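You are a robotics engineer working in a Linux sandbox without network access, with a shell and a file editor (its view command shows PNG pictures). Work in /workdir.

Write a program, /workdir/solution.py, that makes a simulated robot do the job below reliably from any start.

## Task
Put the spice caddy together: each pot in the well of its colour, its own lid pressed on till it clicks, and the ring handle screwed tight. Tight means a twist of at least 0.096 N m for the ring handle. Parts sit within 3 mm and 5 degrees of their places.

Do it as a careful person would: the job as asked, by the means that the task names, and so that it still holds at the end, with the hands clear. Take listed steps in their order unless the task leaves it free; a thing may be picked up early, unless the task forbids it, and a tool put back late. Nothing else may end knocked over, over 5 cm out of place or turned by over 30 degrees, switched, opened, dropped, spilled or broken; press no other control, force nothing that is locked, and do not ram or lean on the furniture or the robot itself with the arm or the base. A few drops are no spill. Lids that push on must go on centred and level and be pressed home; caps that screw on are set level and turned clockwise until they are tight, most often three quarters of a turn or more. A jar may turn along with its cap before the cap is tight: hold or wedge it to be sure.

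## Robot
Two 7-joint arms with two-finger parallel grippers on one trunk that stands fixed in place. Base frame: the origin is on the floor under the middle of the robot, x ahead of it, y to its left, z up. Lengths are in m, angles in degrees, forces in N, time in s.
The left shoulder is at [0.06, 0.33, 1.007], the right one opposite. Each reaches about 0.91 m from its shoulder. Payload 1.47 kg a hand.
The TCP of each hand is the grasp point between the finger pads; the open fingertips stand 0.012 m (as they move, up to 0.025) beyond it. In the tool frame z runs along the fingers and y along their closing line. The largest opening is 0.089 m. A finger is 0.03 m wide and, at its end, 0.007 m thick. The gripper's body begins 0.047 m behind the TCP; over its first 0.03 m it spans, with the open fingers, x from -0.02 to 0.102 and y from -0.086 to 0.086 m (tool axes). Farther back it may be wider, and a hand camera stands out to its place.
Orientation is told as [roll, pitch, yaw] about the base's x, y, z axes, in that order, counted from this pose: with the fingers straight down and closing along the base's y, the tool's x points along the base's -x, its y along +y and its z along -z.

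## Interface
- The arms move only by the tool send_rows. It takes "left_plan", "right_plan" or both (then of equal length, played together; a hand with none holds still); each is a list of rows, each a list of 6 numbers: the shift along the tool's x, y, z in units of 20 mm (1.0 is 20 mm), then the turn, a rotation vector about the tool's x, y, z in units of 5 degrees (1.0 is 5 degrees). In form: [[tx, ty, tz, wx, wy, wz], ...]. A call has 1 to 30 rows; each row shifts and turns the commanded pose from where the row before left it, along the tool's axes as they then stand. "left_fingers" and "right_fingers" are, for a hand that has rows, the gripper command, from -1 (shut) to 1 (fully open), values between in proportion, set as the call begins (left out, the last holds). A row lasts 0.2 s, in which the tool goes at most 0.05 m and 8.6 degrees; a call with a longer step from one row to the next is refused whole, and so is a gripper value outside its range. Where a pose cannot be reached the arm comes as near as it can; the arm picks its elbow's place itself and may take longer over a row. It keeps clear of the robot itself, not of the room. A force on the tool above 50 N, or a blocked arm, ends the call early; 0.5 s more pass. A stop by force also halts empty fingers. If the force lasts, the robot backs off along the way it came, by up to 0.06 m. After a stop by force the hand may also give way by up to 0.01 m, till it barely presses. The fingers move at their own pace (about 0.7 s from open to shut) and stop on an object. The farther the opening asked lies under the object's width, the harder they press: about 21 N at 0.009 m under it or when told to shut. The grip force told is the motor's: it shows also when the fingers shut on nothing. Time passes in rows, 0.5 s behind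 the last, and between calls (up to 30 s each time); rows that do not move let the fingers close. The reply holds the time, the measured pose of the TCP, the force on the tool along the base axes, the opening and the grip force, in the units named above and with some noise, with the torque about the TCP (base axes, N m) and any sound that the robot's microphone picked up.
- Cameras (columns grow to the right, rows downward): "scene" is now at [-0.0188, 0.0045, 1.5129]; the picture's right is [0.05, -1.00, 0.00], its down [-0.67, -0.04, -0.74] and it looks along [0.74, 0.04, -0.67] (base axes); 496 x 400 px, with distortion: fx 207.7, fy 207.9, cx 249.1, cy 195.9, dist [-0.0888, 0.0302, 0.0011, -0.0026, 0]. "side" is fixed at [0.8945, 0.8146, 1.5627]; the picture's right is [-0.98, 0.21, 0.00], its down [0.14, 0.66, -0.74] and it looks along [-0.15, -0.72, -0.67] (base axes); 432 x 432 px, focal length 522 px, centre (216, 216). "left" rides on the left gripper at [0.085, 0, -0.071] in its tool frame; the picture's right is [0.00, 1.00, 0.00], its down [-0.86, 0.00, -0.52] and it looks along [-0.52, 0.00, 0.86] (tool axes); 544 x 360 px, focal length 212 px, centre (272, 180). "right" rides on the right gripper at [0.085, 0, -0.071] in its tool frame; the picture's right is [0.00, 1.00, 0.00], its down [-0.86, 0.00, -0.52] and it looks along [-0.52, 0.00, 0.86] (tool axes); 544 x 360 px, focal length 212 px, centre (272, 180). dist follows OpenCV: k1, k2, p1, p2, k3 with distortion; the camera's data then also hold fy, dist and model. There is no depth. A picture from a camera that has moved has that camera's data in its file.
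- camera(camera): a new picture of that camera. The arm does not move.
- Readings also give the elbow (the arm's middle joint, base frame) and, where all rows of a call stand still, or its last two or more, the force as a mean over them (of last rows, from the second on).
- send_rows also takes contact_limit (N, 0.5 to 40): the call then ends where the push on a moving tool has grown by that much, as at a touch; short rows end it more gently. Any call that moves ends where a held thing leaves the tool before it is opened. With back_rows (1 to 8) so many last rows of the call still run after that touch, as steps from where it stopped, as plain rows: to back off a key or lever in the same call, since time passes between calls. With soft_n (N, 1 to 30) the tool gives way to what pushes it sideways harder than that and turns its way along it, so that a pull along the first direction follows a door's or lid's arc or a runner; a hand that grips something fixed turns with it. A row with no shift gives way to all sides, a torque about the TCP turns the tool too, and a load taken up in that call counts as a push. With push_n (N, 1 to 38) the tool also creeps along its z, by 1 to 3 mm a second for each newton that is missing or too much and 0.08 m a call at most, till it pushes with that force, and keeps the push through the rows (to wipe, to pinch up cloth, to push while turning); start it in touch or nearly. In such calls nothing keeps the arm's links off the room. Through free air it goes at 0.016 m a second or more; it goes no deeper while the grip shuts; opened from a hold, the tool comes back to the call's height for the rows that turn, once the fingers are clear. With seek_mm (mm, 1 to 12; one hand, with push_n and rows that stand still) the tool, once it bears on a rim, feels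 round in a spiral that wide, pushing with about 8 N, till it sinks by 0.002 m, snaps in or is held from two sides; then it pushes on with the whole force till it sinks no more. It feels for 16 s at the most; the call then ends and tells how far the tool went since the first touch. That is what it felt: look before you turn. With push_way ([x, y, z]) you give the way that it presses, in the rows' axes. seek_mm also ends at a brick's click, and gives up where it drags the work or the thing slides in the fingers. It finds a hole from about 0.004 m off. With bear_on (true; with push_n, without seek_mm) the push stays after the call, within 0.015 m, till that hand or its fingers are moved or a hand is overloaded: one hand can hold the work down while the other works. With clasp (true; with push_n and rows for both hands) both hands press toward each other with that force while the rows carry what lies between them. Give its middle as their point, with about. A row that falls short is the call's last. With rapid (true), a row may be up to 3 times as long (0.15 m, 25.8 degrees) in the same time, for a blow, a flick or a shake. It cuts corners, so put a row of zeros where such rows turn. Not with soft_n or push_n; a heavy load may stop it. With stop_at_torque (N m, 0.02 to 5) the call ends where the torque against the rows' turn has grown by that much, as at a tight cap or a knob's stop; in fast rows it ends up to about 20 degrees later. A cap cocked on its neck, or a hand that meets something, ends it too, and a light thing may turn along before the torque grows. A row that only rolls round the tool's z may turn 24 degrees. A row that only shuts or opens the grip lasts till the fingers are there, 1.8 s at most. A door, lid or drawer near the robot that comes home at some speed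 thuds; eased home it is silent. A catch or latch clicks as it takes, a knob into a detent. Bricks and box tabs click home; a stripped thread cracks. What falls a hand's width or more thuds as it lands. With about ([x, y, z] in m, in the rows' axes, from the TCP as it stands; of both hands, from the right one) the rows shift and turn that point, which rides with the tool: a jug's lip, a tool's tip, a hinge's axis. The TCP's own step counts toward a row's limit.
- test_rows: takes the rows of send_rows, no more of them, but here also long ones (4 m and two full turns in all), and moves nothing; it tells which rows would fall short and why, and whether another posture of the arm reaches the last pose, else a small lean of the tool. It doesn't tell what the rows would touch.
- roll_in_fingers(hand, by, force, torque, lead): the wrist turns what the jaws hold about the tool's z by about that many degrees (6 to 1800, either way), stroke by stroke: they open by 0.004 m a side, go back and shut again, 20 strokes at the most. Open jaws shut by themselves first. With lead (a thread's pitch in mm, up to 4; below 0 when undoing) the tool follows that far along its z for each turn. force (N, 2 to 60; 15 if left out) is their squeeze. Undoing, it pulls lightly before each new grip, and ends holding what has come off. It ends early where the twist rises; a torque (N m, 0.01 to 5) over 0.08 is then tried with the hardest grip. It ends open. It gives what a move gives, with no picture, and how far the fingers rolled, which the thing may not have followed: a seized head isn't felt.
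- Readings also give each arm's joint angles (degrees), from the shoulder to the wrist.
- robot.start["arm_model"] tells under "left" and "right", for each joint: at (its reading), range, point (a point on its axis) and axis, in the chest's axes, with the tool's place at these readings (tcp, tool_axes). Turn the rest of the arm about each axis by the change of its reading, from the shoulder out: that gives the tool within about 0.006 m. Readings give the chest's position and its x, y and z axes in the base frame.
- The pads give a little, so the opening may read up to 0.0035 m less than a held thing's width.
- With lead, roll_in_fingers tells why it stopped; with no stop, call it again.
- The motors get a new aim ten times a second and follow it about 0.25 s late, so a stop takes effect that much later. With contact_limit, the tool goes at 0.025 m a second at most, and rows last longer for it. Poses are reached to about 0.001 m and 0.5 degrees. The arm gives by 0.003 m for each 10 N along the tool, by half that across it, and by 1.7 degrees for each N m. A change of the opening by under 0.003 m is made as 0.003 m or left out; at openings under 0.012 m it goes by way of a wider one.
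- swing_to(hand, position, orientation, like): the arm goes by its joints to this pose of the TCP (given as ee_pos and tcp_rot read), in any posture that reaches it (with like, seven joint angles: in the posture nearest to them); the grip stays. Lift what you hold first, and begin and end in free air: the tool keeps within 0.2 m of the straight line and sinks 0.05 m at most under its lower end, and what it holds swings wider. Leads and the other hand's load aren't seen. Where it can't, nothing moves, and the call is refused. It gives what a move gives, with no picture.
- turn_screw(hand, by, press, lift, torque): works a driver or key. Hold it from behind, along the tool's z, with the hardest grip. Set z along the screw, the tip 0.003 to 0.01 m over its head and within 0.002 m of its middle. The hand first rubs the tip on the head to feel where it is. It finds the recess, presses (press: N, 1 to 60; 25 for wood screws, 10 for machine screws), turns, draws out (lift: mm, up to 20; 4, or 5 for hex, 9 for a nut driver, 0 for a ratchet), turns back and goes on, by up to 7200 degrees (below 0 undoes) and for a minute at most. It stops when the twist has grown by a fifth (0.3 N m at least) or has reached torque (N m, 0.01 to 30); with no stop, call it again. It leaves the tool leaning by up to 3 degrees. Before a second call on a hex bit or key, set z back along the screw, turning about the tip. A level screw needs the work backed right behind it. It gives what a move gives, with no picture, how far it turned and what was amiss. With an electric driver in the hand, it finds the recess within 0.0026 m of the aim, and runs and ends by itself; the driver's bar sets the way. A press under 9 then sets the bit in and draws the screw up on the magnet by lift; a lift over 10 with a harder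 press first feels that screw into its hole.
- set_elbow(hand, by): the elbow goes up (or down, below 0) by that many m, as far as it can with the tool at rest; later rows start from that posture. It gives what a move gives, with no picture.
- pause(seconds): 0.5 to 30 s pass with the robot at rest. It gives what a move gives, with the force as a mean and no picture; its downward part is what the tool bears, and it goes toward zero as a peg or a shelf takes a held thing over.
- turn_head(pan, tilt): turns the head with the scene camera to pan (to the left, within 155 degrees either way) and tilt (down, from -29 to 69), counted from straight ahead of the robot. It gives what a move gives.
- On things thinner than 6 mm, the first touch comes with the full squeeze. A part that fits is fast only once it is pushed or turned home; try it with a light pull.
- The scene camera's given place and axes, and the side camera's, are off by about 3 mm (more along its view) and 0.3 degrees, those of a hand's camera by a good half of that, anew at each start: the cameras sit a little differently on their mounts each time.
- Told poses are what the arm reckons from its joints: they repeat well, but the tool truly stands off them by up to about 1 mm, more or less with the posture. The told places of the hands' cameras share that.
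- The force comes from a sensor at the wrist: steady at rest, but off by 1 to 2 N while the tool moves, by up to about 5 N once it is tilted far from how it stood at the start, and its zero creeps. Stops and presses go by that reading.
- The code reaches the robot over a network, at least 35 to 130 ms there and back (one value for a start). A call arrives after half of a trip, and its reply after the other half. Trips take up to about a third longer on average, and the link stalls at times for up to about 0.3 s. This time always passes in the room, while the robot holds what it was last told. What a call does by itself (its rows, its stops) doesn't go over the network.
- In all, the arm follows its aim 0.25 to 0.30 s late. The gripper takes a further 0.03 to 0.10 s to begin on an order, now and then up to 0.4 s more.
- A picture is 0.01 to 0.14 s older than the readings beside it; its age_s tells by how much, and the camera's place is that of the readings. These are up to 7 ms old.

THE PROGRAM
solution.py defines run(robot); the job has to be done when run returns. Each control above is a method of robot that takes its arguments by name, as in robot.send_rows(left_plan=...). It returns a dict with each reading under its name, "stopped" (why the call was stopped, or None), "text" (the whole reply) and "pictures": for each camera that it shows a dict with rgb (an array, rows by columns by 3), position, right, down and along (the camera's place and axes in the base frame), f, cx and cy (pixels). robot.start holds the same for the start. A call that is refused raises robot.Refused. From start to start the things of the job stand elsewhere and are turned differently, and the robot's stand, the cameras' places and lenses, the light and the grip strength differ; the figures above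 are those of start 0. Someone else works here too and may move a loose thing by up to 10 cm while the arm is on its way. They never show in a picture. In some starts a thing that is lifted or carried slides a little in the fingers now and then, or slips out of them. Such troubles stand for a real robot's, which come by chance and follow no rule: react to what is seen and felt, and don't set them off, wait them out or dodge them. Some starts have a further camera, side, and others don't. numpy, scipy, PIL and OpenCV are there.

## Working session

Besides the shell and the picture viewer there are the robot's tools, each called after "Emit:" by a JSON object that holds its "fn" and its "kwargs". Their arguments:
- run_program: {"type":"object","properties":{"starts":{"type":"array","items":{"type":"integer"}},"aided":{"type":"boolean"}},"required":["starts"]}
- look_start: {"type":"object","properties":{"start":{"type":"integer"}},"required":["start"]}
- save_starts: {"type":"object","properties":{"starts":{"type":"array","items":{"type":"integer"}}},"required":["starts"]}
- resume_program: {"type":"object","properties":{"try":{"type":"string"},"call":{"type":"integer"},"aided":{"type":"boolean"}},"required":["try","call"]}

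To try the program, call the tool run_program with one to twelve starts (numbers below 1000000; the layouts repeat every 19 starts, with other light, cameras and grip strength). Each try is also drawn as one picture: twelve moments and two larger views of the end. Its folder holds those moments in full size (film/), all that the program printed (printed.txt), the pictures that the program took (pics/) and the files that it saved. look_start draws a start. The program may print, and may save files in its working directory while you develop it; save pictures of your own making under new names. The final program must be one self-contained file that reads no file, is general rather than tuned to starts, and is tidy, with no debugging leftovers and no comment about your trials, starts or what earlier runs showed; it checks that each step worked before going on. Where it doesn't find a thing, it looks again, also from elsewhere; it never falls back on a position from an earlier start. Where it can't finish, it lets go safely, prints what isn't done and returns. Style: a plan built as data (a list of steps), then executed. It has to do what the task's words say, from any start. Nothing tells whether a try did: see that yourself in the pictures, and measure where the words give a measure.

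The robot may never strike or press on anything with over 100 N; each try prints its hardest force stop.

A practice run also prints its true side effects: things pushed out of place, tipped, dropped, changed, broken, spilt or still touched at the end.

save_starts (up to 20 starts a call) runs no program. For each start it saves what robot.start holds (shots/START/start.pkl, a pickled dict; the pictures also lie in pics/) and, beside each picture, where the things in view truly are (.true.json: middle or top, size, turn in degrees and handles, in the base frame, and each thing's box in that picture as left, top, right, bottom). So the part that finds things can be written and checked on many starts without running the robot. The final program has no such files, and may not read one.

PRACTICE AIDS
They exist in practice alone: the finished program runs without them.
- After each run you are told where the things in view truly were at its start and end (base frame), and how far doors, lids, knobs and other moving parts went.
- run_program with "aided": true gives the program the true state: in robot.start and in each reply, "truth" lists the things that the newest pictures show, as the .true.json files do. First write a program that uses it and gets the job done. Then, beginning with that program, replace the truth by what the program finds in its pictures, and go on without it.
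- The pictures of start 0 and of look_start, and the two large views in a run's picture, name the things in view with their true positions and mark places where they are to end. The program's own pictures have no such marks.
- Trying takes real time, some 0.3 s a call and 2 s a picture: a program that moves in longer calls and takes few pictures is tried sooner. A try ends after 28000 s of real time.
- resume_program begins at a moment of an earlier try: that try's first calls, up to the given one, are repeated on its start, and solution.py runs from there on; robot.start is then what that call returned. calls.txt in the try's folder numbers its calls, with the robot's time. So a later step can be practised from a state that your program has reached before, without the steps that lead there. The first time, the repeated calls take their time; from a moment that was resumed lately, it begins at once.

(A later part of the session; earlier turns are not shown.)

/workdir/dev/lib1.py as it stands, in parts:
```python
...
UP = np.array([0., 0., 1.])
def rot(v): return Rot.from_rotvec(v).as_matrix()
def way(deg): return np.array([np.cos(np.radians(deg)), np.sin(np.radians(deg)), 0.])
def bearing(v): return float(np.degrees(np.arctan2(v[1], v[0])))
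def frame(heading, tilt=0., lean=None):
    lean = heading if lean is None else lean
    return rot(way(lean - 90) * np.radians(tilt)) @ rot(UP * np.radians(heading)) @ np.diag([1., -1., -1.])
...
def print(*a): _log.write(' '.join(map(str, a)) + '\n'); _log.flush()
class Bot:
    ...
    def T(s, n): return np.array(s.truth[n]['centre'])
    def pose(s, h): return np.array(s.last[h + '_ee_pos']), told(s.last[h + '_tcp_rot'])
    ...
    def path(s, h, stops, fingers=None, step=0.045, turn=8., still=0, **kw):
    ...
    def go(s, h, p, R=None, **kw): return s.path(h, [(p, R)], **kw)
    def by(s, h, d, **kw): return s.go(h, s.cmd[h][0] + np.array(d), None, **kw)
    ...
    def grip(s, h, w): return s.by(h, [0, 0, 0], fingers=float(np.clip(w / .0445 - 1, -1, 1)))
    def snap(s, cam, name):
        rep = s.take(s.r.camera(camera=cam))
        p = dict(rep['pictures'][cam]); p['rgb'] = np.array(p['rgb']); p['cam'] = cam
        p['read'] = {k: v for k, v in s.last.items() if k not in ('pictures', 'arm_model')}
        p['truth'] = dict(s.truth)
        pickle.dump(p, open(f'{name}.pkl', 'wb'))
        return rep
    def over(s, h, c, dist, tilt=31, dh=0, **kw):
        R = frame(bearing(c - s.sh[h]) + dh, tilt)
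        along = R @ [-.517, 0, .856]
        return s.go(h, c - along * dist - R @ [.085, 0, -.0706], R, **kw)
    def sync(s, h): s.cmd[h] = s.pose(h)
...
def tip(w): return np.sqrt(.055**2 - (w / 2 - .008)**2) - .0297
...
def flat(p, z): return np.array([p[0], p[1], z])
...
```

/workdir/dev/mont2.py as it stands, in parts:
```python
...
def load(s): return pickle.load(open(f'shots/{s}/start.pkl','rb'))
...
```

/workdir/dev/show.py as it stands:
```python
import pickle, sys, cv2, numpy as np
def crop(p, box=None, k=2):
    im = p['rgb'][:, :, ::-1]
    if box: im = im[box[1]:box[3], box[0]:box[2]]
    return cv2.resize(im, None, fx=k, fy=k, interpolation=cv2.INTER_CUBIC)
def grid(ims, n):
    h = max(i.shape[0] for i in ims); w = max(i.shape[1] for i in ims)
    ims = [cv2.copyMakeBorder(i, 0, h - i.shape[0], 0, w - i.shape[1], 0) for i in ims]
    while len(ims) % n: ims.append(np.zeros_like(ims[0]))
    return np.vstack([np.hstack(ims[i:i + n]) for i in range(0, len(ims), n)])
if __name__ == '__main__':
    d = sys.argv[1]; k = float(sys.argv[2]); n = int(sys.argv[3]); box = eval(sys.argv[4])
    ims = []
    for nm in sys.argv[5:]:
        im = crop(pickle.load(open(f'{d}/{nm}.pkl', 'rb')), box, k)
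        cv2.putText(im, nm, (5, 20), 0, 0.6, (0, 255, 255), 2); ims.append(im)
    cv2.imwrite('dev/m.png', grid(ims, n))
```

View /workdir/dev/m.png

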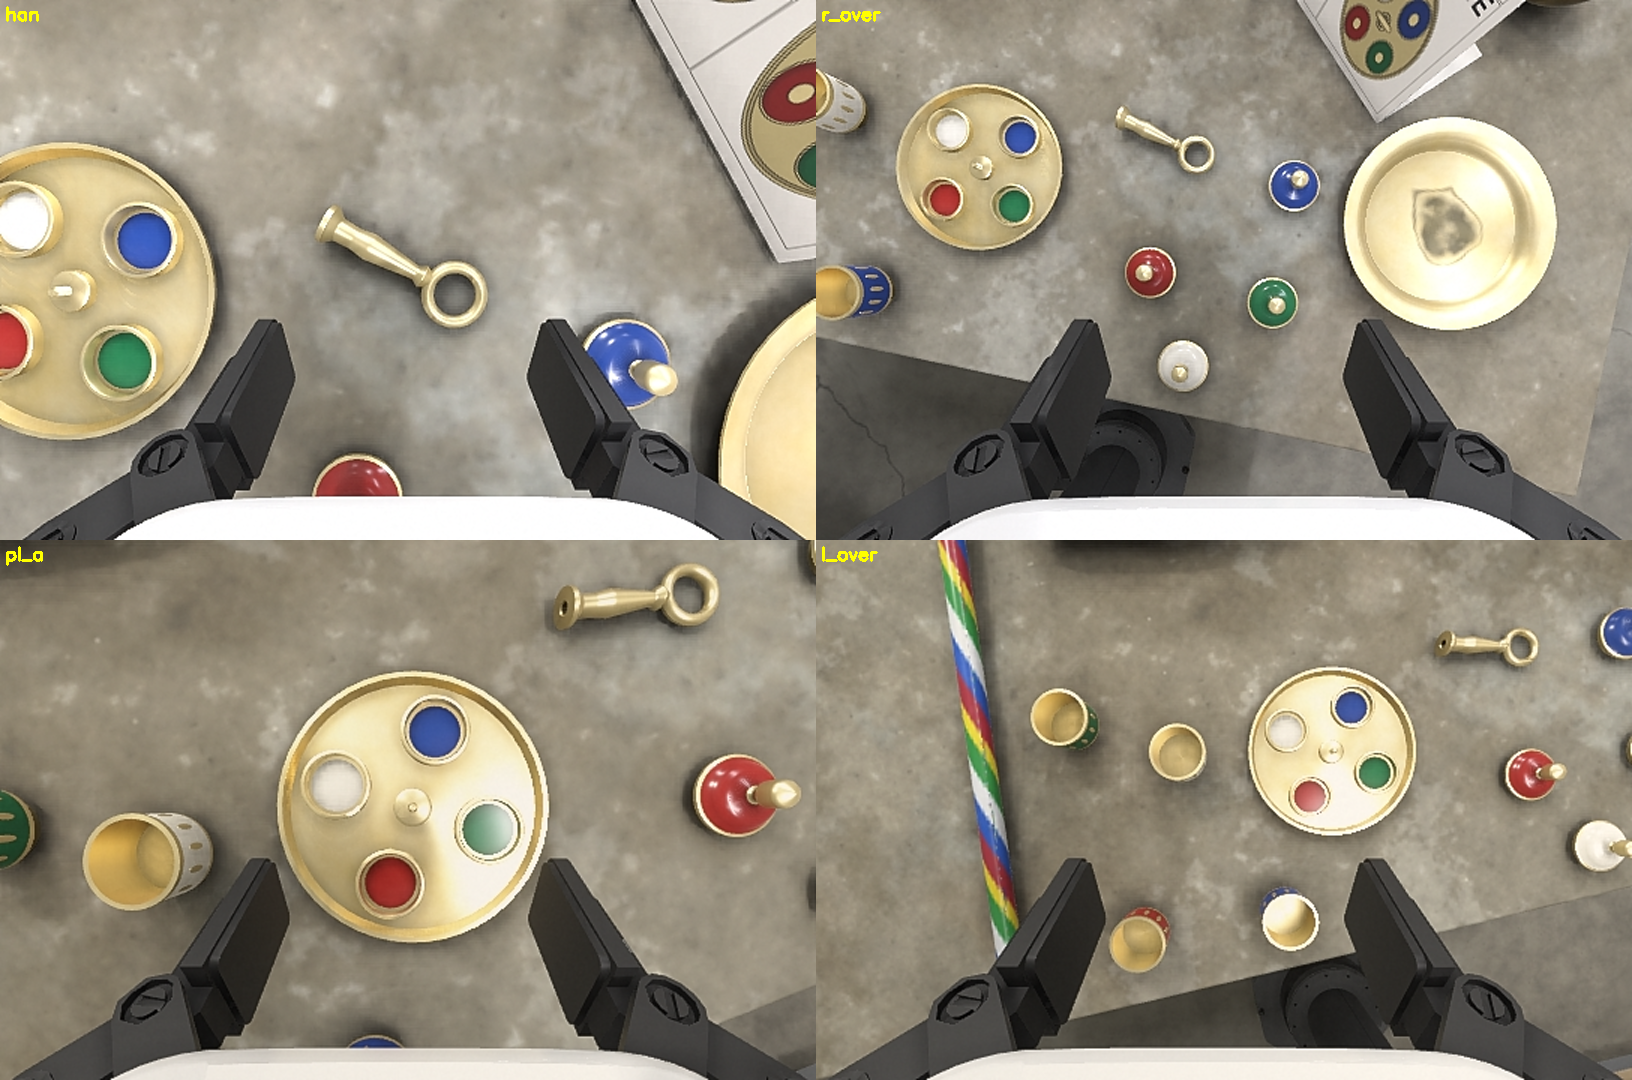

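```bash
cd /workdir; cat > dev/t.py <<'E'
import pickle,numpy as np
s=pickle.load(open('shots/3/start.pkl','rb'))
m=s['arm_model']
for h in m:
    print(h, type(m[h]))
    if isinstance(m[h],dict):
        for k,v in m[h].items(): print(' ',k,v)
    else: print(m[h])
print([k for k in s])
E
python3 dev/t.py; cat runs/005_start3/log.txt | tail -3
```

```text
left <class 'dict'>
  at [38.36, -19.51, -15.75, 126.21, -5.44, 72.76, -154.91]
  range [[-175.0, 175.0], [-116.0, 118.0], [-175.0, 175.0], [-3.0, 181.0], [-175.0, 175.0], [-95.0, 178.0], [-175.0, 175.0]]
  point [[0.06, 0.33, 0.0], [0.06, 0.33, 0.0], [-0.0167, 0.3907, 0.2762], [0.0294, 0.3723, 0.2931], [0.3495, 0.2306, 0.2648], [0.3495, 0.2306, 0.2648], [0.4182, 0.1983, 0.1678]]
  axis [[0.0, 0.0, -1.0], [0.6206, 0.7841, 0.0], [0.2619, -0.2073, -0.9426], [0.3967, 0.9134, -0.0906], [-0.8646, 0.405, 0.2974], [0.4242, 0.9056, -0.0002], [0.001, -0.0002, 1.0]]
  slides [False, False, False, False, False, False, False]
  tcp [0.418, 0.1984, 0.018]
  tool_axes [[-1.0, 0.0002, 0.001], [0.0002, 1.0, 0.0002], [-0.001, 0.0002, -1.0]]
right <class 'dict'>
  at [82.66, -23.65, -51.14, 123.96, -19.17, 72.37, -140.12]
  range [[-175.0, 175.0], [-116.0, 118.0], [-175.0, 175.0], [-3.0, 181.0], [-175.0, 175.0], [-95.0, 178.0], [-175.0, 175.0]]
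  point [[0.06, -0.33, 0.0], [0.06, -0.33, 0.0], [0.045, -0.4466, 0.2684], [0.0894, -0.4219, 0.2816], [0.3728, -0.2173, 0.2476], [0.3728, -0.2173, 0.2476], [0.431, -0.1685, 0.1506]]
  axis [[0.0, 0.0, 1.0], [-0.9918, 0.1278, 0.0], [-0.0513, -0.3979, 0.916], [-0.5311, 0.7876, 0.3124], [0.7301, 0.6125, -0.3029], [-0.6428, 0.766, -0.0005], [0.0003, -0.0004, -1.0]]
  slides [False, False, False, False, False, False, False]
  tcp [0.4311, -0.1685, 0.0008]
  tool_axes [[-1.0, -0.0022, -0.0003], [-0.0022, 1.0, -0.0004], [0.0003, -0.0004, -1.0]]
['stopped', 'text', 'clock', 'left_ee_pos', 'left_tcp_rot', 'left_wrist_force', 'left_moment', 'left_opening', 'left_finger_force', 'left_joint angles', 'left_elbow', 'right_ee_pos', 'right_tcp_rot', 'right_wrist_force', 'right_moment', 'right_opening', 'right_finger_force', 'right_joint angles', 'right_elbow', 'chest position', 'chest axes', 'head pan, tilt', 'pictures', 'arm_model']
go right [0.6684 0.1062 0.9094] err [-1.4 -0.2 -6.5] [-0.3 -0.1 -0.1] t=174.3 F=[0.7, -0.3, 0.0] M=[0.04, 0.1, 0.05] o=0.04 g=0.2 j=[28, 40, 9, 84, -12, 26, 8]  
{'name': 'red pot lid', 'centre': [0.671, 0.108, 0.808], 'size': [0.052, 0.052, 0.038], 'yaw': 154.0, 'tilt': 0, 'foot_top_z': [0.789, 0.827]} {'name': 'red spice pot', 'centre': [0.671, 0.108, 0.774], 'size': [0.051, 0.051, 0.04], 'yaw': -91.0, 'tilt': 0, 'foot_top_z': [0.754, 0.794]}
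go right [ 0.5  -0.36  1.05] err [1.2 0.9 0.7] [ 0.2  0.3 -0.2] t=178.1 F=[0.9, -0.2, -0.2] M=[0.03, 0.1, 0.01] o=0.04 g=0.0 j=[4, -29, -8, 142, -3, 36, -2]  
```

```bash
cd /workdir; cat >> dev/lib1.py <<'E'

def slack(sh, p, R):
    v = p - .2468 * R[:, 2] - sh; a = v @ R[:, 2]
    return .649 - np.hypot(a, np.sqrt(v @ v - a * a) - .0757)
def shaft_grip(G, heading, t, u=0., w=.016, clear=.002):
    R = rot(way(heading) * np.radians(u)) @ frame(heading, t)
    corners = np.array([[x, y, tip(w)] for x in (-.015, .015) for y in (-.022, .022)])
    low = (corners @ R.T)[:, 2].min()
    h = G[2] - .75 - clear; tt = np.radians(max(abs(t), 1))
    off = (min(h / np.tan(tt), .03 * np.cos(tt)) - h * np.tan(tt)) / 2
    C = R @ [-.015 * np.sign(t + 1e-9), 0, tip(w)] + way(heading) * off * np.sign(t + 1e-9)
    p = G - C; p[2] = .75 + clear - low
    side = R[:, 1]; p += way(heading + 90) * ((G - p) @ side) / (way(heading + 90) @ side)
    return p, R
E
cat > dev/e5.py <<'E'
def run(robot):
    b = Bot(robot); h = 'right'
    b.snap('scene', 'sc')
    c = b.T('ring handle'); d = b.truth['ring handle']['yaw'] + 90
    b.over(h, c, .18, fingers=1); b.snap(h, 'han0')
    G = flat(c + .022 * way(d), .7591)
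    p, R = shaft_grip(G, d, 0, 9)
    print('slack', slack(b.sh[h], p, R), slack(b.sh[h], *shaft_grip(G, d, 0, -9)), p, R)
    b.go(h, p - R[:, 2] * .05, R, fingers=-.25); b.snap(h, 'pre1')
    b.go(h, p, R, step=.01); b.grip(h, 0); b.snap(h, 'grip1')
    b.by(h, [0, 0, .03], step=.02); b.snap(h, 'held1'); print(b.truth['ring handle'])
    G2 = np.array([.6, -.2, .7591]); d2 = 15
    M = rot(UP * np.radians(d2 - d))
    p2, R2 = G2 + M @ (p - G), M @ R
    b.go(h, p2 + [0, 0, .03], R2); b.go(h, p2 + [0, 0, .001], R2, step=.01); b.grip(h, .04); b.by(h, [0, 0, .06])
    b.over(h, G2, .18, fingers=1); b.snap(h, 'han1'); print(b.truth['ring handle'])
    c = b.T('ring handle'); d = b.truth['ring handle']['yaw'] + 90
    G = flat(c + .022 * way(d), .7591)
    p, R = shaft_grip(G, d, 50)
    b.go(h, p + [0, 0, .05], R, fingers=-.25); b.snap(h, 'pre2')
    b.go(h, p, R, step=.01); b.grip(h, 0); b.snap(h, 'grip2')
    b.by(h, [0, 0, .03], step=.02); b.snap(h, 'held2'); print(b.truth['ring handle'])
    M = rot(way(d + 90) * np.radians(94.6))
    G2 = flat(G, .78); p2, R2 = G2 + M @ (p - G), M @ R
    print('slack', slack(b.sh[h], p2, R2), p2, R2)
    b.go(h, p2 + [0, 0, .02], R2); b.snap(h, 'up2'); print(b.truth['ring handle'])
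    b.go(h, p2 + [0, 0, -.004], R2, step=.002, contact_limit=3); print('depth', (b.pose(h)[0] - p2) * 1e3); b.snap(h, 'down2'); print(b.truth['ring handle'])
    b.grip(h, .07); b.snap(h, 'free2'); print(b.truth['ring handle'])
    b.by(h, -R2[:, 2] * .08); b.by(h, [0, 0, .08])
    b.over(h, flat(G, .85), .17, fingers=1); b.snap(h, 'stand'); print(b.truth['ring handle'])
    b.by(h, [0, 0, 0])
E
cat dev/lib1.py dev/e5.py > solution.py
```

```text
(no output)
```

Emit:
{"fn": "resume_program", "kwargs": {"try": "005_start3", "call": 160, "aided": true}}

```text
start 3: the program ran to its end; ended at 215 s after 34 calls; force stops 0; side effects: none; picture: runs/008_start3/film.png
truly, at the start (base frame, m): caddy plate middle [0.707, 0.072, 0.758], turned -90.0 degrees; red spice pot middle [0.56, 0.287, 0.77], turned -76.0 degrees; green spice pot middle [0.783, 0.273, 0.77], turned -71.0 degrees; blue spice pot middle [0.566, 0.089, 0.77], turned -60.0 degrees; white spice pot middle [0.678, 0.206, 0.77], turned -108.0 degrees; ring handle middle [0.769, -0.13, 0.757], turned -167.0 degrees; red pot lid middle [0.661, -0.113, 0.769], turned 138.0 degrees; green pot lid middle [0.57, -0.134, 0.769], turned -67.0 degrees; blue pot lid middle [0.759, -0.241, 0.769], turned 111.0 degrees; white pot lid middle [0.623, -0.247, 0.769], turned 152.0 degrees
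truly, at the end (base frame, m): caddy plate middle [0.707, 0.072, 0.758], turned -90.0 degrees; red spice pot middle [0.671, 0.108, 0.774], turned -91.0 degrees; green spice pot middle [0.672, 0.037, 0.774], turned -92.0 degrees; blue spice pot middle [0.742, 0.037, 0.774], turned -58.0 degrees; white spice pot middle [0.743, 0.107, 0.774], turned -114.0 degrees; ring handle middle [0.588, -0.204, 0.802], turned -77.0 degrees; red pot lid middle [0.671, 0.108, 0.808], turned 154.0 degrees; green pot lid middle [0.672, 0.037, 0.808], turned -57.0 degrees; blue pot lid middle [0.743, 0.037, 0.808], turned 133.0 degrees; white pot lid middle [0.743, 0.107, 0.808], turned 176.0 degrees; plain brass plate middle [0.75, -0.41, 0.76], turned 0.0 degrees; water jug middle [0.65, 0.7, 0.855], turned -160.0 degrees; spice caddy leaflet middle [1.013, -0.243, 0.875], turned -135.0 degrees
```

```bash
cd /workdir; dev/lg runs/008_start3/log.txt 200; python3 dev/show.py runs/008_start3 1 3 None han0 pre1 held1 han1 pre2 held2 up2 free2 stand
```

```text
 err [ 0.  -1.2  0.4] [-0.2 -0.   0. ] t=181.3 F=[0.6, -0.5, -0.1] M=[0.06, 0.07, 0.04] o=0.0888 g=0.1  {'right_fingers': 1.0} 
slack 0.029785181050068443 -0.05474980081426806 [ 0.7707 -0.1523  0.7804] [[ 0.225  -0.9624  0.1524]
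 [-0.9744 -0.2222  0.0352]
 [ 0.     -0.1564 -0.9877]]
 err [-0.3 -0.2  0.5] [-0.3  0.   0.2] t=185.0 F=[0.2, -0.2, -0.3] M=[0.02, 0.04, 0.0] o=0.0336 g=0.0  {'right_fingers': -0.25} 
 err [-0.1 -0.   0.2] [ 0.1 -0.2  0.2] t=187.0 F=[1.0, 0.0, -0.3] M=[0.0, 0.13, 0.0] o=0.0336 g=0.0   
 err [0.  0.4 0.4] [ 0.1 -0.2  0.2] t=188.2 F=[0.5, -0.3, -0.2] M=[0.03, 0.08, 0.0] o=0.0147 g=28.3  {'right_fingers': -1.0} 
 err [-0.8  0.4 -0. ] [ 0.1 -0.2  0.2] t=189.2 F=[0.6, -0.2, -1.6] M=[0.03, 0.08, 0.0] o=0.0147 g=28.0   
{'name': 'ring handle', 'centre': [0.769, -0.13, 0.787], 'yaw': -168.0, 'tilt': 95, 'foot_top_z': [0.771, 0.803]}
 err [-0.9 -0.8  0.5] [-0.2 -0.1  0. ] t=192.3 F=[0.4, -0.1, -1.8] M=[0.01, 0.06, 0.01] o=0.0147 g=28.1   
 err [-0.4 -0.4 -0.1] [-0.2 -0.1 -0.1] t=193.5 F=[0.4, 0.1, -1.1] M=[-0.02, 0.04, 0.01] o=0.0147 g=27.6   
 err [-0.6 -0.4 -0.1] [-0.2 -0.1 -0.1] t=194.6 F=[0.3, -0.1, 0.0] M=[0.01, 0.04, 0.0] o=0.04 g=0.0  {'right_fingers': -0.10112359550561789} 
 err [-0.6 -0.7 -0.1] [-0.3 -0.2 -0.1] t=195.8 F=[0.6, 0.3, 0.3] M=[-0.05, 0.09, 0.01] o=0.04 g=0.1   
 err [-0.1  0.2 -0.1] [-0.  -0.2  0. ] t=197.5 F=[0.7, -0.1, -0.4] M=[0.02, 0.06, 0.01] o=0.0888 g=0.1  {'right_fingers': 1.0} 
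{'name': 'ring handle', 'centre': [0.578, -0.206, 0.757], 'yaw': -76.0, 'tilt': 95, 'foot_top_z': [0.741, 0.774]}
 err [-0.1 -0.2 -0.1] [-0.2 -0.1 -0. ] t=198.7 F=[1.0, -0.1, -0.3] M=[0.02, 0.05, 0.03] o=0.0336 g=0.0  {'right_fingers': -0.25} 
 err [-0.2 -0.2 -0.5] [-0.1 -0.2  0. ] t=200.6 F=[0.6, -0.5, -0.2] M=[0.06, 0.03, 0.06] o=0.0336 g=0.0   
 err [-0.1 -0.1 -0.2] [-0.1 -0.2  0. ] t=201.8 F=[1.0, -0.4, 0.1] M=[0.07, -0.01, 0.07] o=0.0147 g=27.6  {'right_fingers': -1.0} 
 err [-0.  -0.6 -0.4] [-0.1 -0.2  0. ] t=202.9 F=[0.3, -0.3, -2.1] M=[0.06, -0.06, 0.03] o=0.0147 g=27.4   
{'name': 'ring handle', 'centre': [0.579, -0.206, 0.787], 'yaw': -76.0, 'tilt': 95, 'foot_top_z': [0.771, 0.803]}
slack -0.046339629377046165 [ 0.62   -0.1955  0.7868] [[ 0.6909  0.2419 -0.6813]
 [ 0.1723 -0.9703 -0.1699]
 [-0.7022  0.     -0.712 ]]
 err [-3.8 -0.9 -0.1] [  2.6 -10.3   0.3] t=205.9 F=[0.3, -0.2, -1.4] M=[0.0, 0.03, -0.02] o=0.0147 g=27.9   ['right hand out of reach, approached as far as the arm can: row 12 (row 12: the arm is str
{'name': 'ring handle', 'centre': [0.593, -0.202, 0.818], 'yaw': -77.0, 'tilt': 11, 'foot_top_z': [0.765, 0.871]}
 err [-16.1  -3.7  13.8] [ 1.9 -7.2  0. ] t=209.3 F=[0.2, -0.1, -1.0] M=[0.01, -0.02, -0.01] o=0.0147 g=28.1  {'contact_limit': 3} 
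depth [-16.0821  -3.6673   9.7965]
{'name': 'ring handle', 'centre': [0.582, -0.205, 0.809], 'yaw': -77.0, 'tilt': 8, 'foot_top_z': [0.756, 0.862]}
 err [-16.3  -4.1  13.9] [ 1.9 -7.2  0. ] t=210.5 F=[0.3, 0.2, -0.1] M=[-0.04, 0.03, 0.01] o=0.0699 g=0.0  {'right_fingers': 0.5730337078651688} 
{'name': 'ring handle', 'centre': [0.587, -0.204, 0.802], 'yaw': -77.0, 'tilt': 1, 'foot_top_z': [0.75, 0.854]}
 err [-70.9 -17.8 -41.9] [ 1.9 -7.2  0. ] t=211.3 F=[0.3, 0.0, 0.1] M=[-0.01, 0.02, -0.01] o=0.0699 g=0.1   ['right hand out of reach, approached as far as the arm can: row 1 (row 1: the arm is stretc
 err [ -2.2  -0.6 -50.7] [-0.   0.1  0. ] t=212.1 F=[0.0, -0.1, 0.1] M=[0.0, -0.02, -0.01] o=0.0699 g=0.0   ['right hand out of reach, approached as far as the arm can: row 1 (row 1: the arm is stretc
 err [-0.3  0.2  0.9] [-0.2 -0.3 -0. ] t=214.6 F=[0.7, -0.3, 0.0] M=[0.04, 0.09, 0.02] o=0.0888 g=0.1  {'right_fingers': 1.0} 
{'name': 'ring handle', 'centre': [0.588, -0.204, 0.802], 'yaw': -77.0, 'tilt': 0, 'foot_top_z': [0.75, 0.854]}
 err [-0.1  0.4  0.4] [-0.2 -0.2 -0. ] t=215.4 F=[0.6, -0.5, -0.1] M=[0.08, 0.07, 0.04] o=0.0888 g=0.0   
```

View /workdir/dev/m.png

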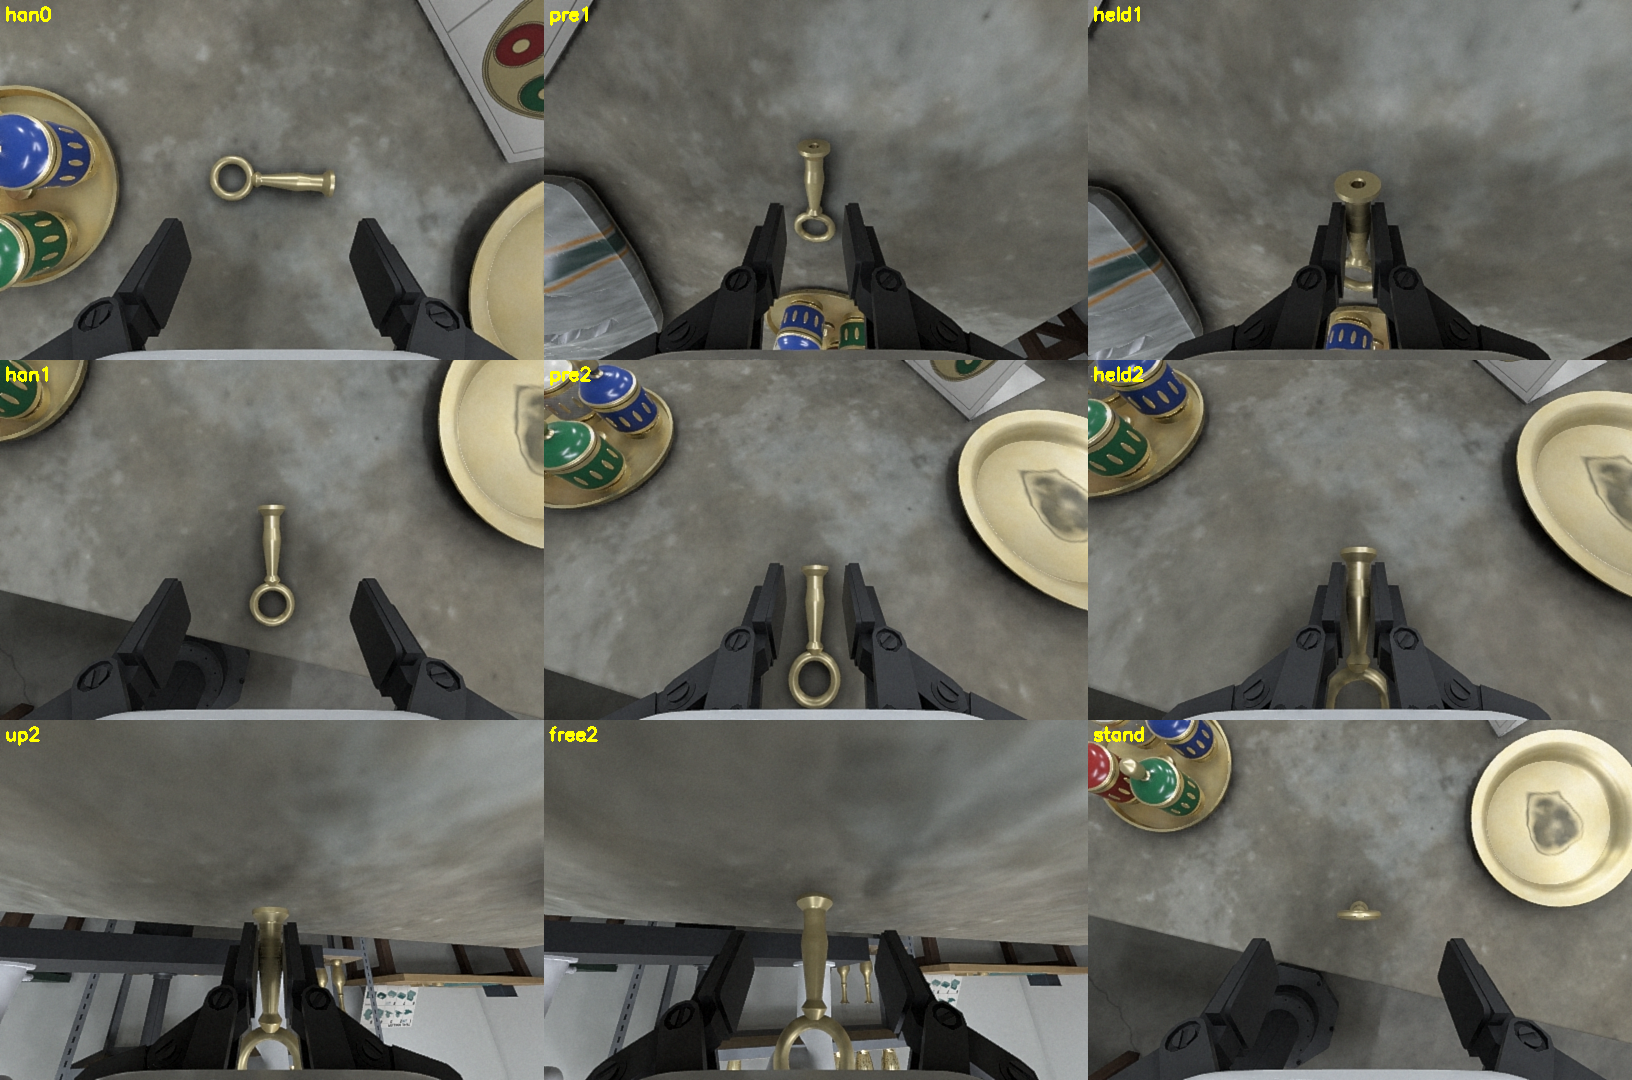

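```bash
cd /workdir; tail -2 runs/008_start3/calls.txt; cat > dev/e6.py <<'E'
def ring_grip(c, heading, t, w=.007, deep=.007):
    R = frame(heading, t)
    return c - R[:, 2] * (tip(w) - deep), R
def run(robot):
    b = Bot(robot); h = 'left'
    b.go('right', [.5, -.45, 1.05], frame(0, 31))
    b.snap('scene', 'sc')
    c = flat(b.T('ring handle'), .835); d = b.truth['ring handle']['yaw']
    p, R = ring_grip(c, d, 20)
    print('slack', slack(b.sh[h], p, R))
    b.go(h, p + [0, 0, .07], R, fingers=1); b.snap(h, 'pre0')
    b.go(h, p + [0, 0, .03], R, fingers=-.2); b.snap(h, 'pre1')
    b.go(h, p, R, step=.02); b.grip(h, 0); b.snap(h, 'grip1'); print(b.truth['ring handle'])
    b.by(h, [0, 0, .09], step=.02); b.snap(h, 'held1'); print(b.truth['ring handle'])
    s = flat(b.T('caddy plate'), .767 + .085); rad = bearing(s - b.sh[h])
    p, R = ring_grip(s, rad - 45, 20)
    b.go(h, p + [0, 0, .07], R); b.snap(h, 'over1'); print(b.truth['ring handle'])
    b.go(h, p + [0, 0, .02], R); b.snap(h, 'over2'); print(b.truth['ring handle'])
    b.go(h, p + [0, 0, .004], R, still=2); b.snap(h, 'over3'); print(b.truth['ring handle'])
    b.go(h, p + [0, 0, -.012], R, step=.002, contact_limit=3); print('depth', (b.pose(h)[0] - p) * 1e3); b.snap(h, 'down'); print(b.truth['ring handle'])
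    b.by(h, [0, 0, 0], still=3); print('depth', (b.pose(h)[0] - p) * 1e3)
E
cat dev/lib1.py dev/e6.py > solution.py
```

```text
193 214.6 s camera
194 215.4 s send_rows
```

Emit:
{"fn": "resume_program", "kwargs": {"try": "008_start3", "call": 194, "aided": true}}

```text
start 3: the program ran to its end; ended at 236 s after 20 calls; force stops 0; side effects: sc handle is still touched; picture: runs/009_start3/film.png
truly, at the start (base frame, m): caddy plate middle [0.707, 0.072, 0.758], turned -90.0 degrees; red spice pot middle [0.56, 0.287, 0.77], turned -76.0 degrees; green spice pot middle [0.783, 0.273, 0.77], turned -71.0 degrees; blue spice pot middle [0.566, 0.089, 0.77], turned -60.0 degrees; white spice pot middle [0.678, 0.206, 0.77], turned -108.0 degrees; ring handle middle [0.769, -0.13, 0.757], turned -167.0 degrees; red pot lid middle [0.661, -0.113, 0.769], turned 138.0 degrees; green pot lid middle [0.57, -0.134, 0.769], turned -67.0 degrees; blue pot lid middle [0.759, -0.241, 0.769], turned 111.0 degrees; white pot lid middle [0.623, -0.247, 0.769], turned 152.0 degrees
truly, at the end (base frame, m): caddy plate middle [0.707, 0.072, 0.758], turned -90.0 degrees; red spice pot middle [0.671, 0.108, 0.774], turned -91.0 degrees; green spice pot middle [0.672, 0.037, 0.774], turned -92.0 degrees; blue spice pot middle [0.742, 0.037, 0.774], turned -58.0 degrees; white spice pot middle [0.743, 0.107, 0.774], turned -114.0 degrees; ring handle middle [0.707, 0.072, 0.815], turned -67.0 degrees; red pot lid middle [0.671, 0.108, 0.808], turned 154.0 degrees; green pot lid middle [0.672, 0.037, 0.808], turned -57.0 degrees; blue pot lid middle [0.742, 0.037, 0.808], turned 133.0 degrees; white pot lid middle [0.743, 0.107, 0.808],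 turned 176.0 degrees; plain brass plate middle [0.75, -0.41, 0.76], turned 0.0 degrees; spice caddy leaflet middle [1.013, -0.243, 0.875], turned -135.0 degrees
```

```bash
cd /workdir; dev/lg runs/009_start3/log.txt 200; tail -1 runs/009_start3/calls.txt; python3 dev/show.py runs/009_start3 2 4 "(170,90,374,330)" pre0 pre1 grip1 held1 over1 over2 over3 down
```

```text
 err [-0.7  0.1 -0.2] [ 0.2  0.2 -0.2] t=217.5 F=[0.5, -1.0, -0.4] M=[0.12, 0.05, 0.06] o=0.0888 g=0.0   
slack 0.0444225412406013
 err [-0.   0.4 -0.8] [0.1 0.  0. ] t=220.9 F=[0.1, -0.8, 0.0] M=[0.13, 0.02, 0.0] o=0.0888 g=0.1  {'left_fingers': 1.0} 
 err [0.6 0.4 0.5] [0.1 0.  0.1] t=222.9 F=[0.1, -0.4, 0.3] M=[0.09, 0.02, 0.0] o=0.0357 g=0.1  {'left_fingers': -0.2} 
 err [0.3 0.9 0.1] [ 0.1  0.1 -0. ] t=224.1 F=[0.4, -0.5, 0.0] M=[0.08, 0.06, -0.02] o=0.0357 g=0.1   
 err [0.3 0.9 0.1] [0.1 0.1 0.1] t=225.2 F=[0.2, -0.6, 0.0] M=[0.09, 0.08, -0.01] o=0.0064 g=28.4  {'left_fingers': -1.0} 
{'name': 'ring handle', 'centre': [0.588, -0.204, 0.802], 'yaw': -76.0, 'tilt': 0, 'foot_top_z': [0.75, 0.854]}
 err [0.3 1.1 0.1] [ 0.1  0.1 -0. ] t=227.0 F=[-0.1, -0.7, -0.8] M=[0.14, -0.02, 0.02] o=0.0064 g=27.7   
{'name': 'ring handle', 'centre': [0.588, -0.203, 0.892], 'yaw': -76.0, 'tilt': 0, 'foot_top_z': [0.84, 0.944]}
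 err [-0.2 -0.3 -0.2] [ 0.1 -0.  -0.1] t=229.8 F=[0.4, -0.5, -1.2] M=[0.09, 0.05, 0.01] o=0.0064 g=27.9   
{'name': 'ring handle', 'centre': [0.707, 0.071, 0.888], 'yaw': -67.0, 'tilt': 0, 'foot_top_z': [0.837, 0.94]}
 err [-0.4 -0.3  1.1] [ 0.2 -0.1 -0.1] t=230.8 F=[-0.1, -0.6, -0.3] M=[0.14, 0.04, 0.02] o=0.0064 g=28.1   
{'name': 'ring handle', 'centre': [0.707, 0.071, 0.84], 'yaw': -67.0, 'tilt': 0, 'foot_top_z': [0.788, 0.892]}
 err [-0.2  0.7 -0.3] [ 0.1 -0.  -0. ] t=232.7 F=[0.3, -0.3, -0.8] M=[0.08, 0.05, 0.0] o=0.0064 g=27.7   
{'name': 'ring handle', 'centre': [0.707, 0.072, 0.822], 'yaw': -67.0, 'tilt': 0, 'foot_top_z': [0.771, 0.874]}
 err [0.1 0.7 8.4] [ 0.1 -0.  -0.1] t=234.5 F=[-0.6, -0.3, 0.0] M=[0.11, -0.02, 0.01] o=0.0064 g=27.7  {'contact_limit': 3} ["stopped in row 6 (left hand): contact"]
depth [ 0.1468  0.7077 -3.6231]
{'name': 'ring handle', 'centre': [0.707, 0.072, 0.815], 'yaw': -67.0, 'tilt': 0, 'foot_top_z': [0.763, 0.867]}
 err [0. 0. 0.] [0. 0. 0.] t=235.9 F=[-0.3, -0.6, 0.1] M=[0.13, 0.0, 0.01] o=0.0064 g=28.0   
depth [ 0.1468  0.7077 -3.6231]
214 235.9 s send_rows
```

View /workdir/dev/m.png

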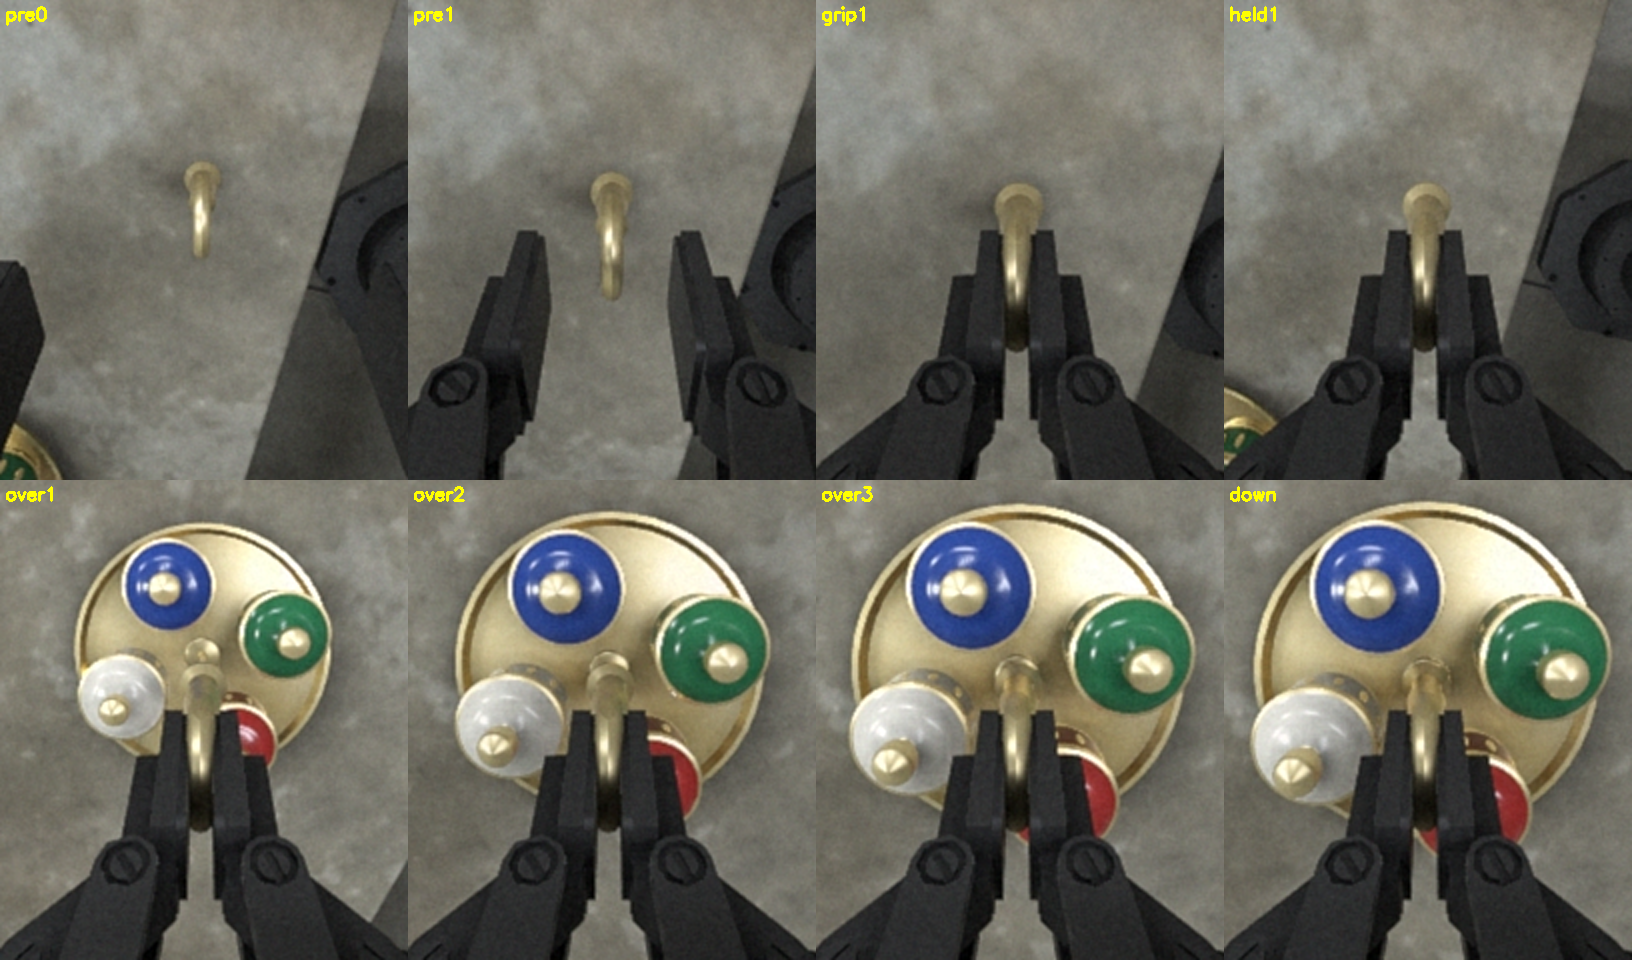

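```bash
cd /workdir; cat >> dev/lib1.py <<'E'
def ring_grip(c, heading, t, w=.007, deep=.007):
    R = frame(heading, t)
    return c - R[:, 2] * (tip(w) - deep), R
def arc(pose, c, deg, drop=0., n=None):
    n = n or int(np.ceil(abs(deg) / 6)); out = []
    for i in range(1, n + 1):
        M = rot(UP * np.radians(deg * i / n)); out.append((c + M @ (pose[0] - c) - UP * drop * i / n, M @ pose[1]))
    return out
E
cat > dev/e7.py <<'E'
def run(robot):
    b = Bot(robot); h = 'left'
    b.snap('scene', 'sc')
    s = flat(b.T('caddy plate'), .763 + .085); rad = bearing(s - b.sh[h])
    def rep(n): b.by(h, [0, 0, 0], still=3); b.snap(h, n); print(n, b.pose(h)[0], b.truth['ring handle'], b.truth['caddy plate'])
    b.by(h, [0, 0, -.003], still=2); rep('press')
    b.path(h, arc(b.cmd[h], s, 90)); rep('ccw')
    b.path(h, arc(b.cmd[h], s, -90), stop_at_torque=.2); rep('cw0')
    for i in range(1, 14):
        w = .039 if i % 2 else .007
        b.grip(h, .06); b.sync(h); rep(f'open{i}')
        s = flat(s, b.truth['ring handle']['foot_top_z'][0] + .085)
        b.path(h, arc(b.cmd[h], s, 90)[:-1] + [ring_grip(s, rad + 45, 20, w)]); b.grip(h, 0)
        r = b.path(h, arc(b.cmd[h], s, -90, .0005), stop_at_torque=.2); rep(f'cw{i}')
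        if r['stopped']: break
    b.by(h, [0, 0, 0])
E
cat dev/lib1.py dev/e7.py > solution.py
```

```text
(no output)
```

Emit:
{"fn": "resume_program", "kwargs": {"try": "009_start3", "call": 214, "aided": true}}

```text
start 3: the program ran to its end; ended at 417 s after 115 calls; force stops 0; side effects: sc handle is still touched; picture: runs/010_start3/film.png
truly, at the start (base frame, m): caddy plate middle [0.707, 0.072, 0.758], turned -90.0 degrees; red spice pot middle [0.56, 0.287, 0.77], turned -76.0 degrees; green spice pot middle [0.783, 0.273, 0.77], turned -71.0 degrees; blue spice pot middle [0.566, 0.089, 0.77], turned -60.0 degrees; white spice pot middle [0.678, 0.206, 0.77], turned -108.0 degrees; ring handle middle [0.769, -0.13, 0.757], turned -167.0 degrees; red pot lid middle [0.661, -0.113, 0.769], turned 138.0 degrees; green pot lid middle [0.57, -0.134, 0.769], turned -67.0 degrees; blue pot lid middle [0.759, -0.241, 0.769], turned 111.0 degrees; white pot lid middle [0.623, -0.247, 0.769], turned 152.0 degrees
truly, at the end (base frame, m): caddy plate middle [0.702, 0.075, 0.758], turned -6.0 degrees; red spice pot middle [0.663, 0.044, 0.774], turned -9.0 degrees; green spice pot middle [0.733, 0.036, 0.774], turned -10.0 degrees; blue spice pot middle [0.741, 0.107, 0.774], turned 23.0 degrees; white spice pot middle [0.671, 0.115, 0.774], turned -36.0 degrees; ring handle middle [0.702, 0.075, 0.811], turned -159.0 degrees; red pot lid middle [0.663, 0.044, 0.808], turned -124.0 degrees; green pot lid middle [0.733, 0.036, 0.808], turned 25.0 degrees; blue pot lid middle [0.741, 0.107, 0.808], turned -146.0 degrees; white pot lid middle [0.671, 0.115, 0.808], turned -106.0 degrees; plain brass plate middle [0.75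, -0.41, 0.76], turned 0.0 degrees; spice caddy leaflet middle [1.013, -0.243, 0.875], turned -135.0 degrees
```

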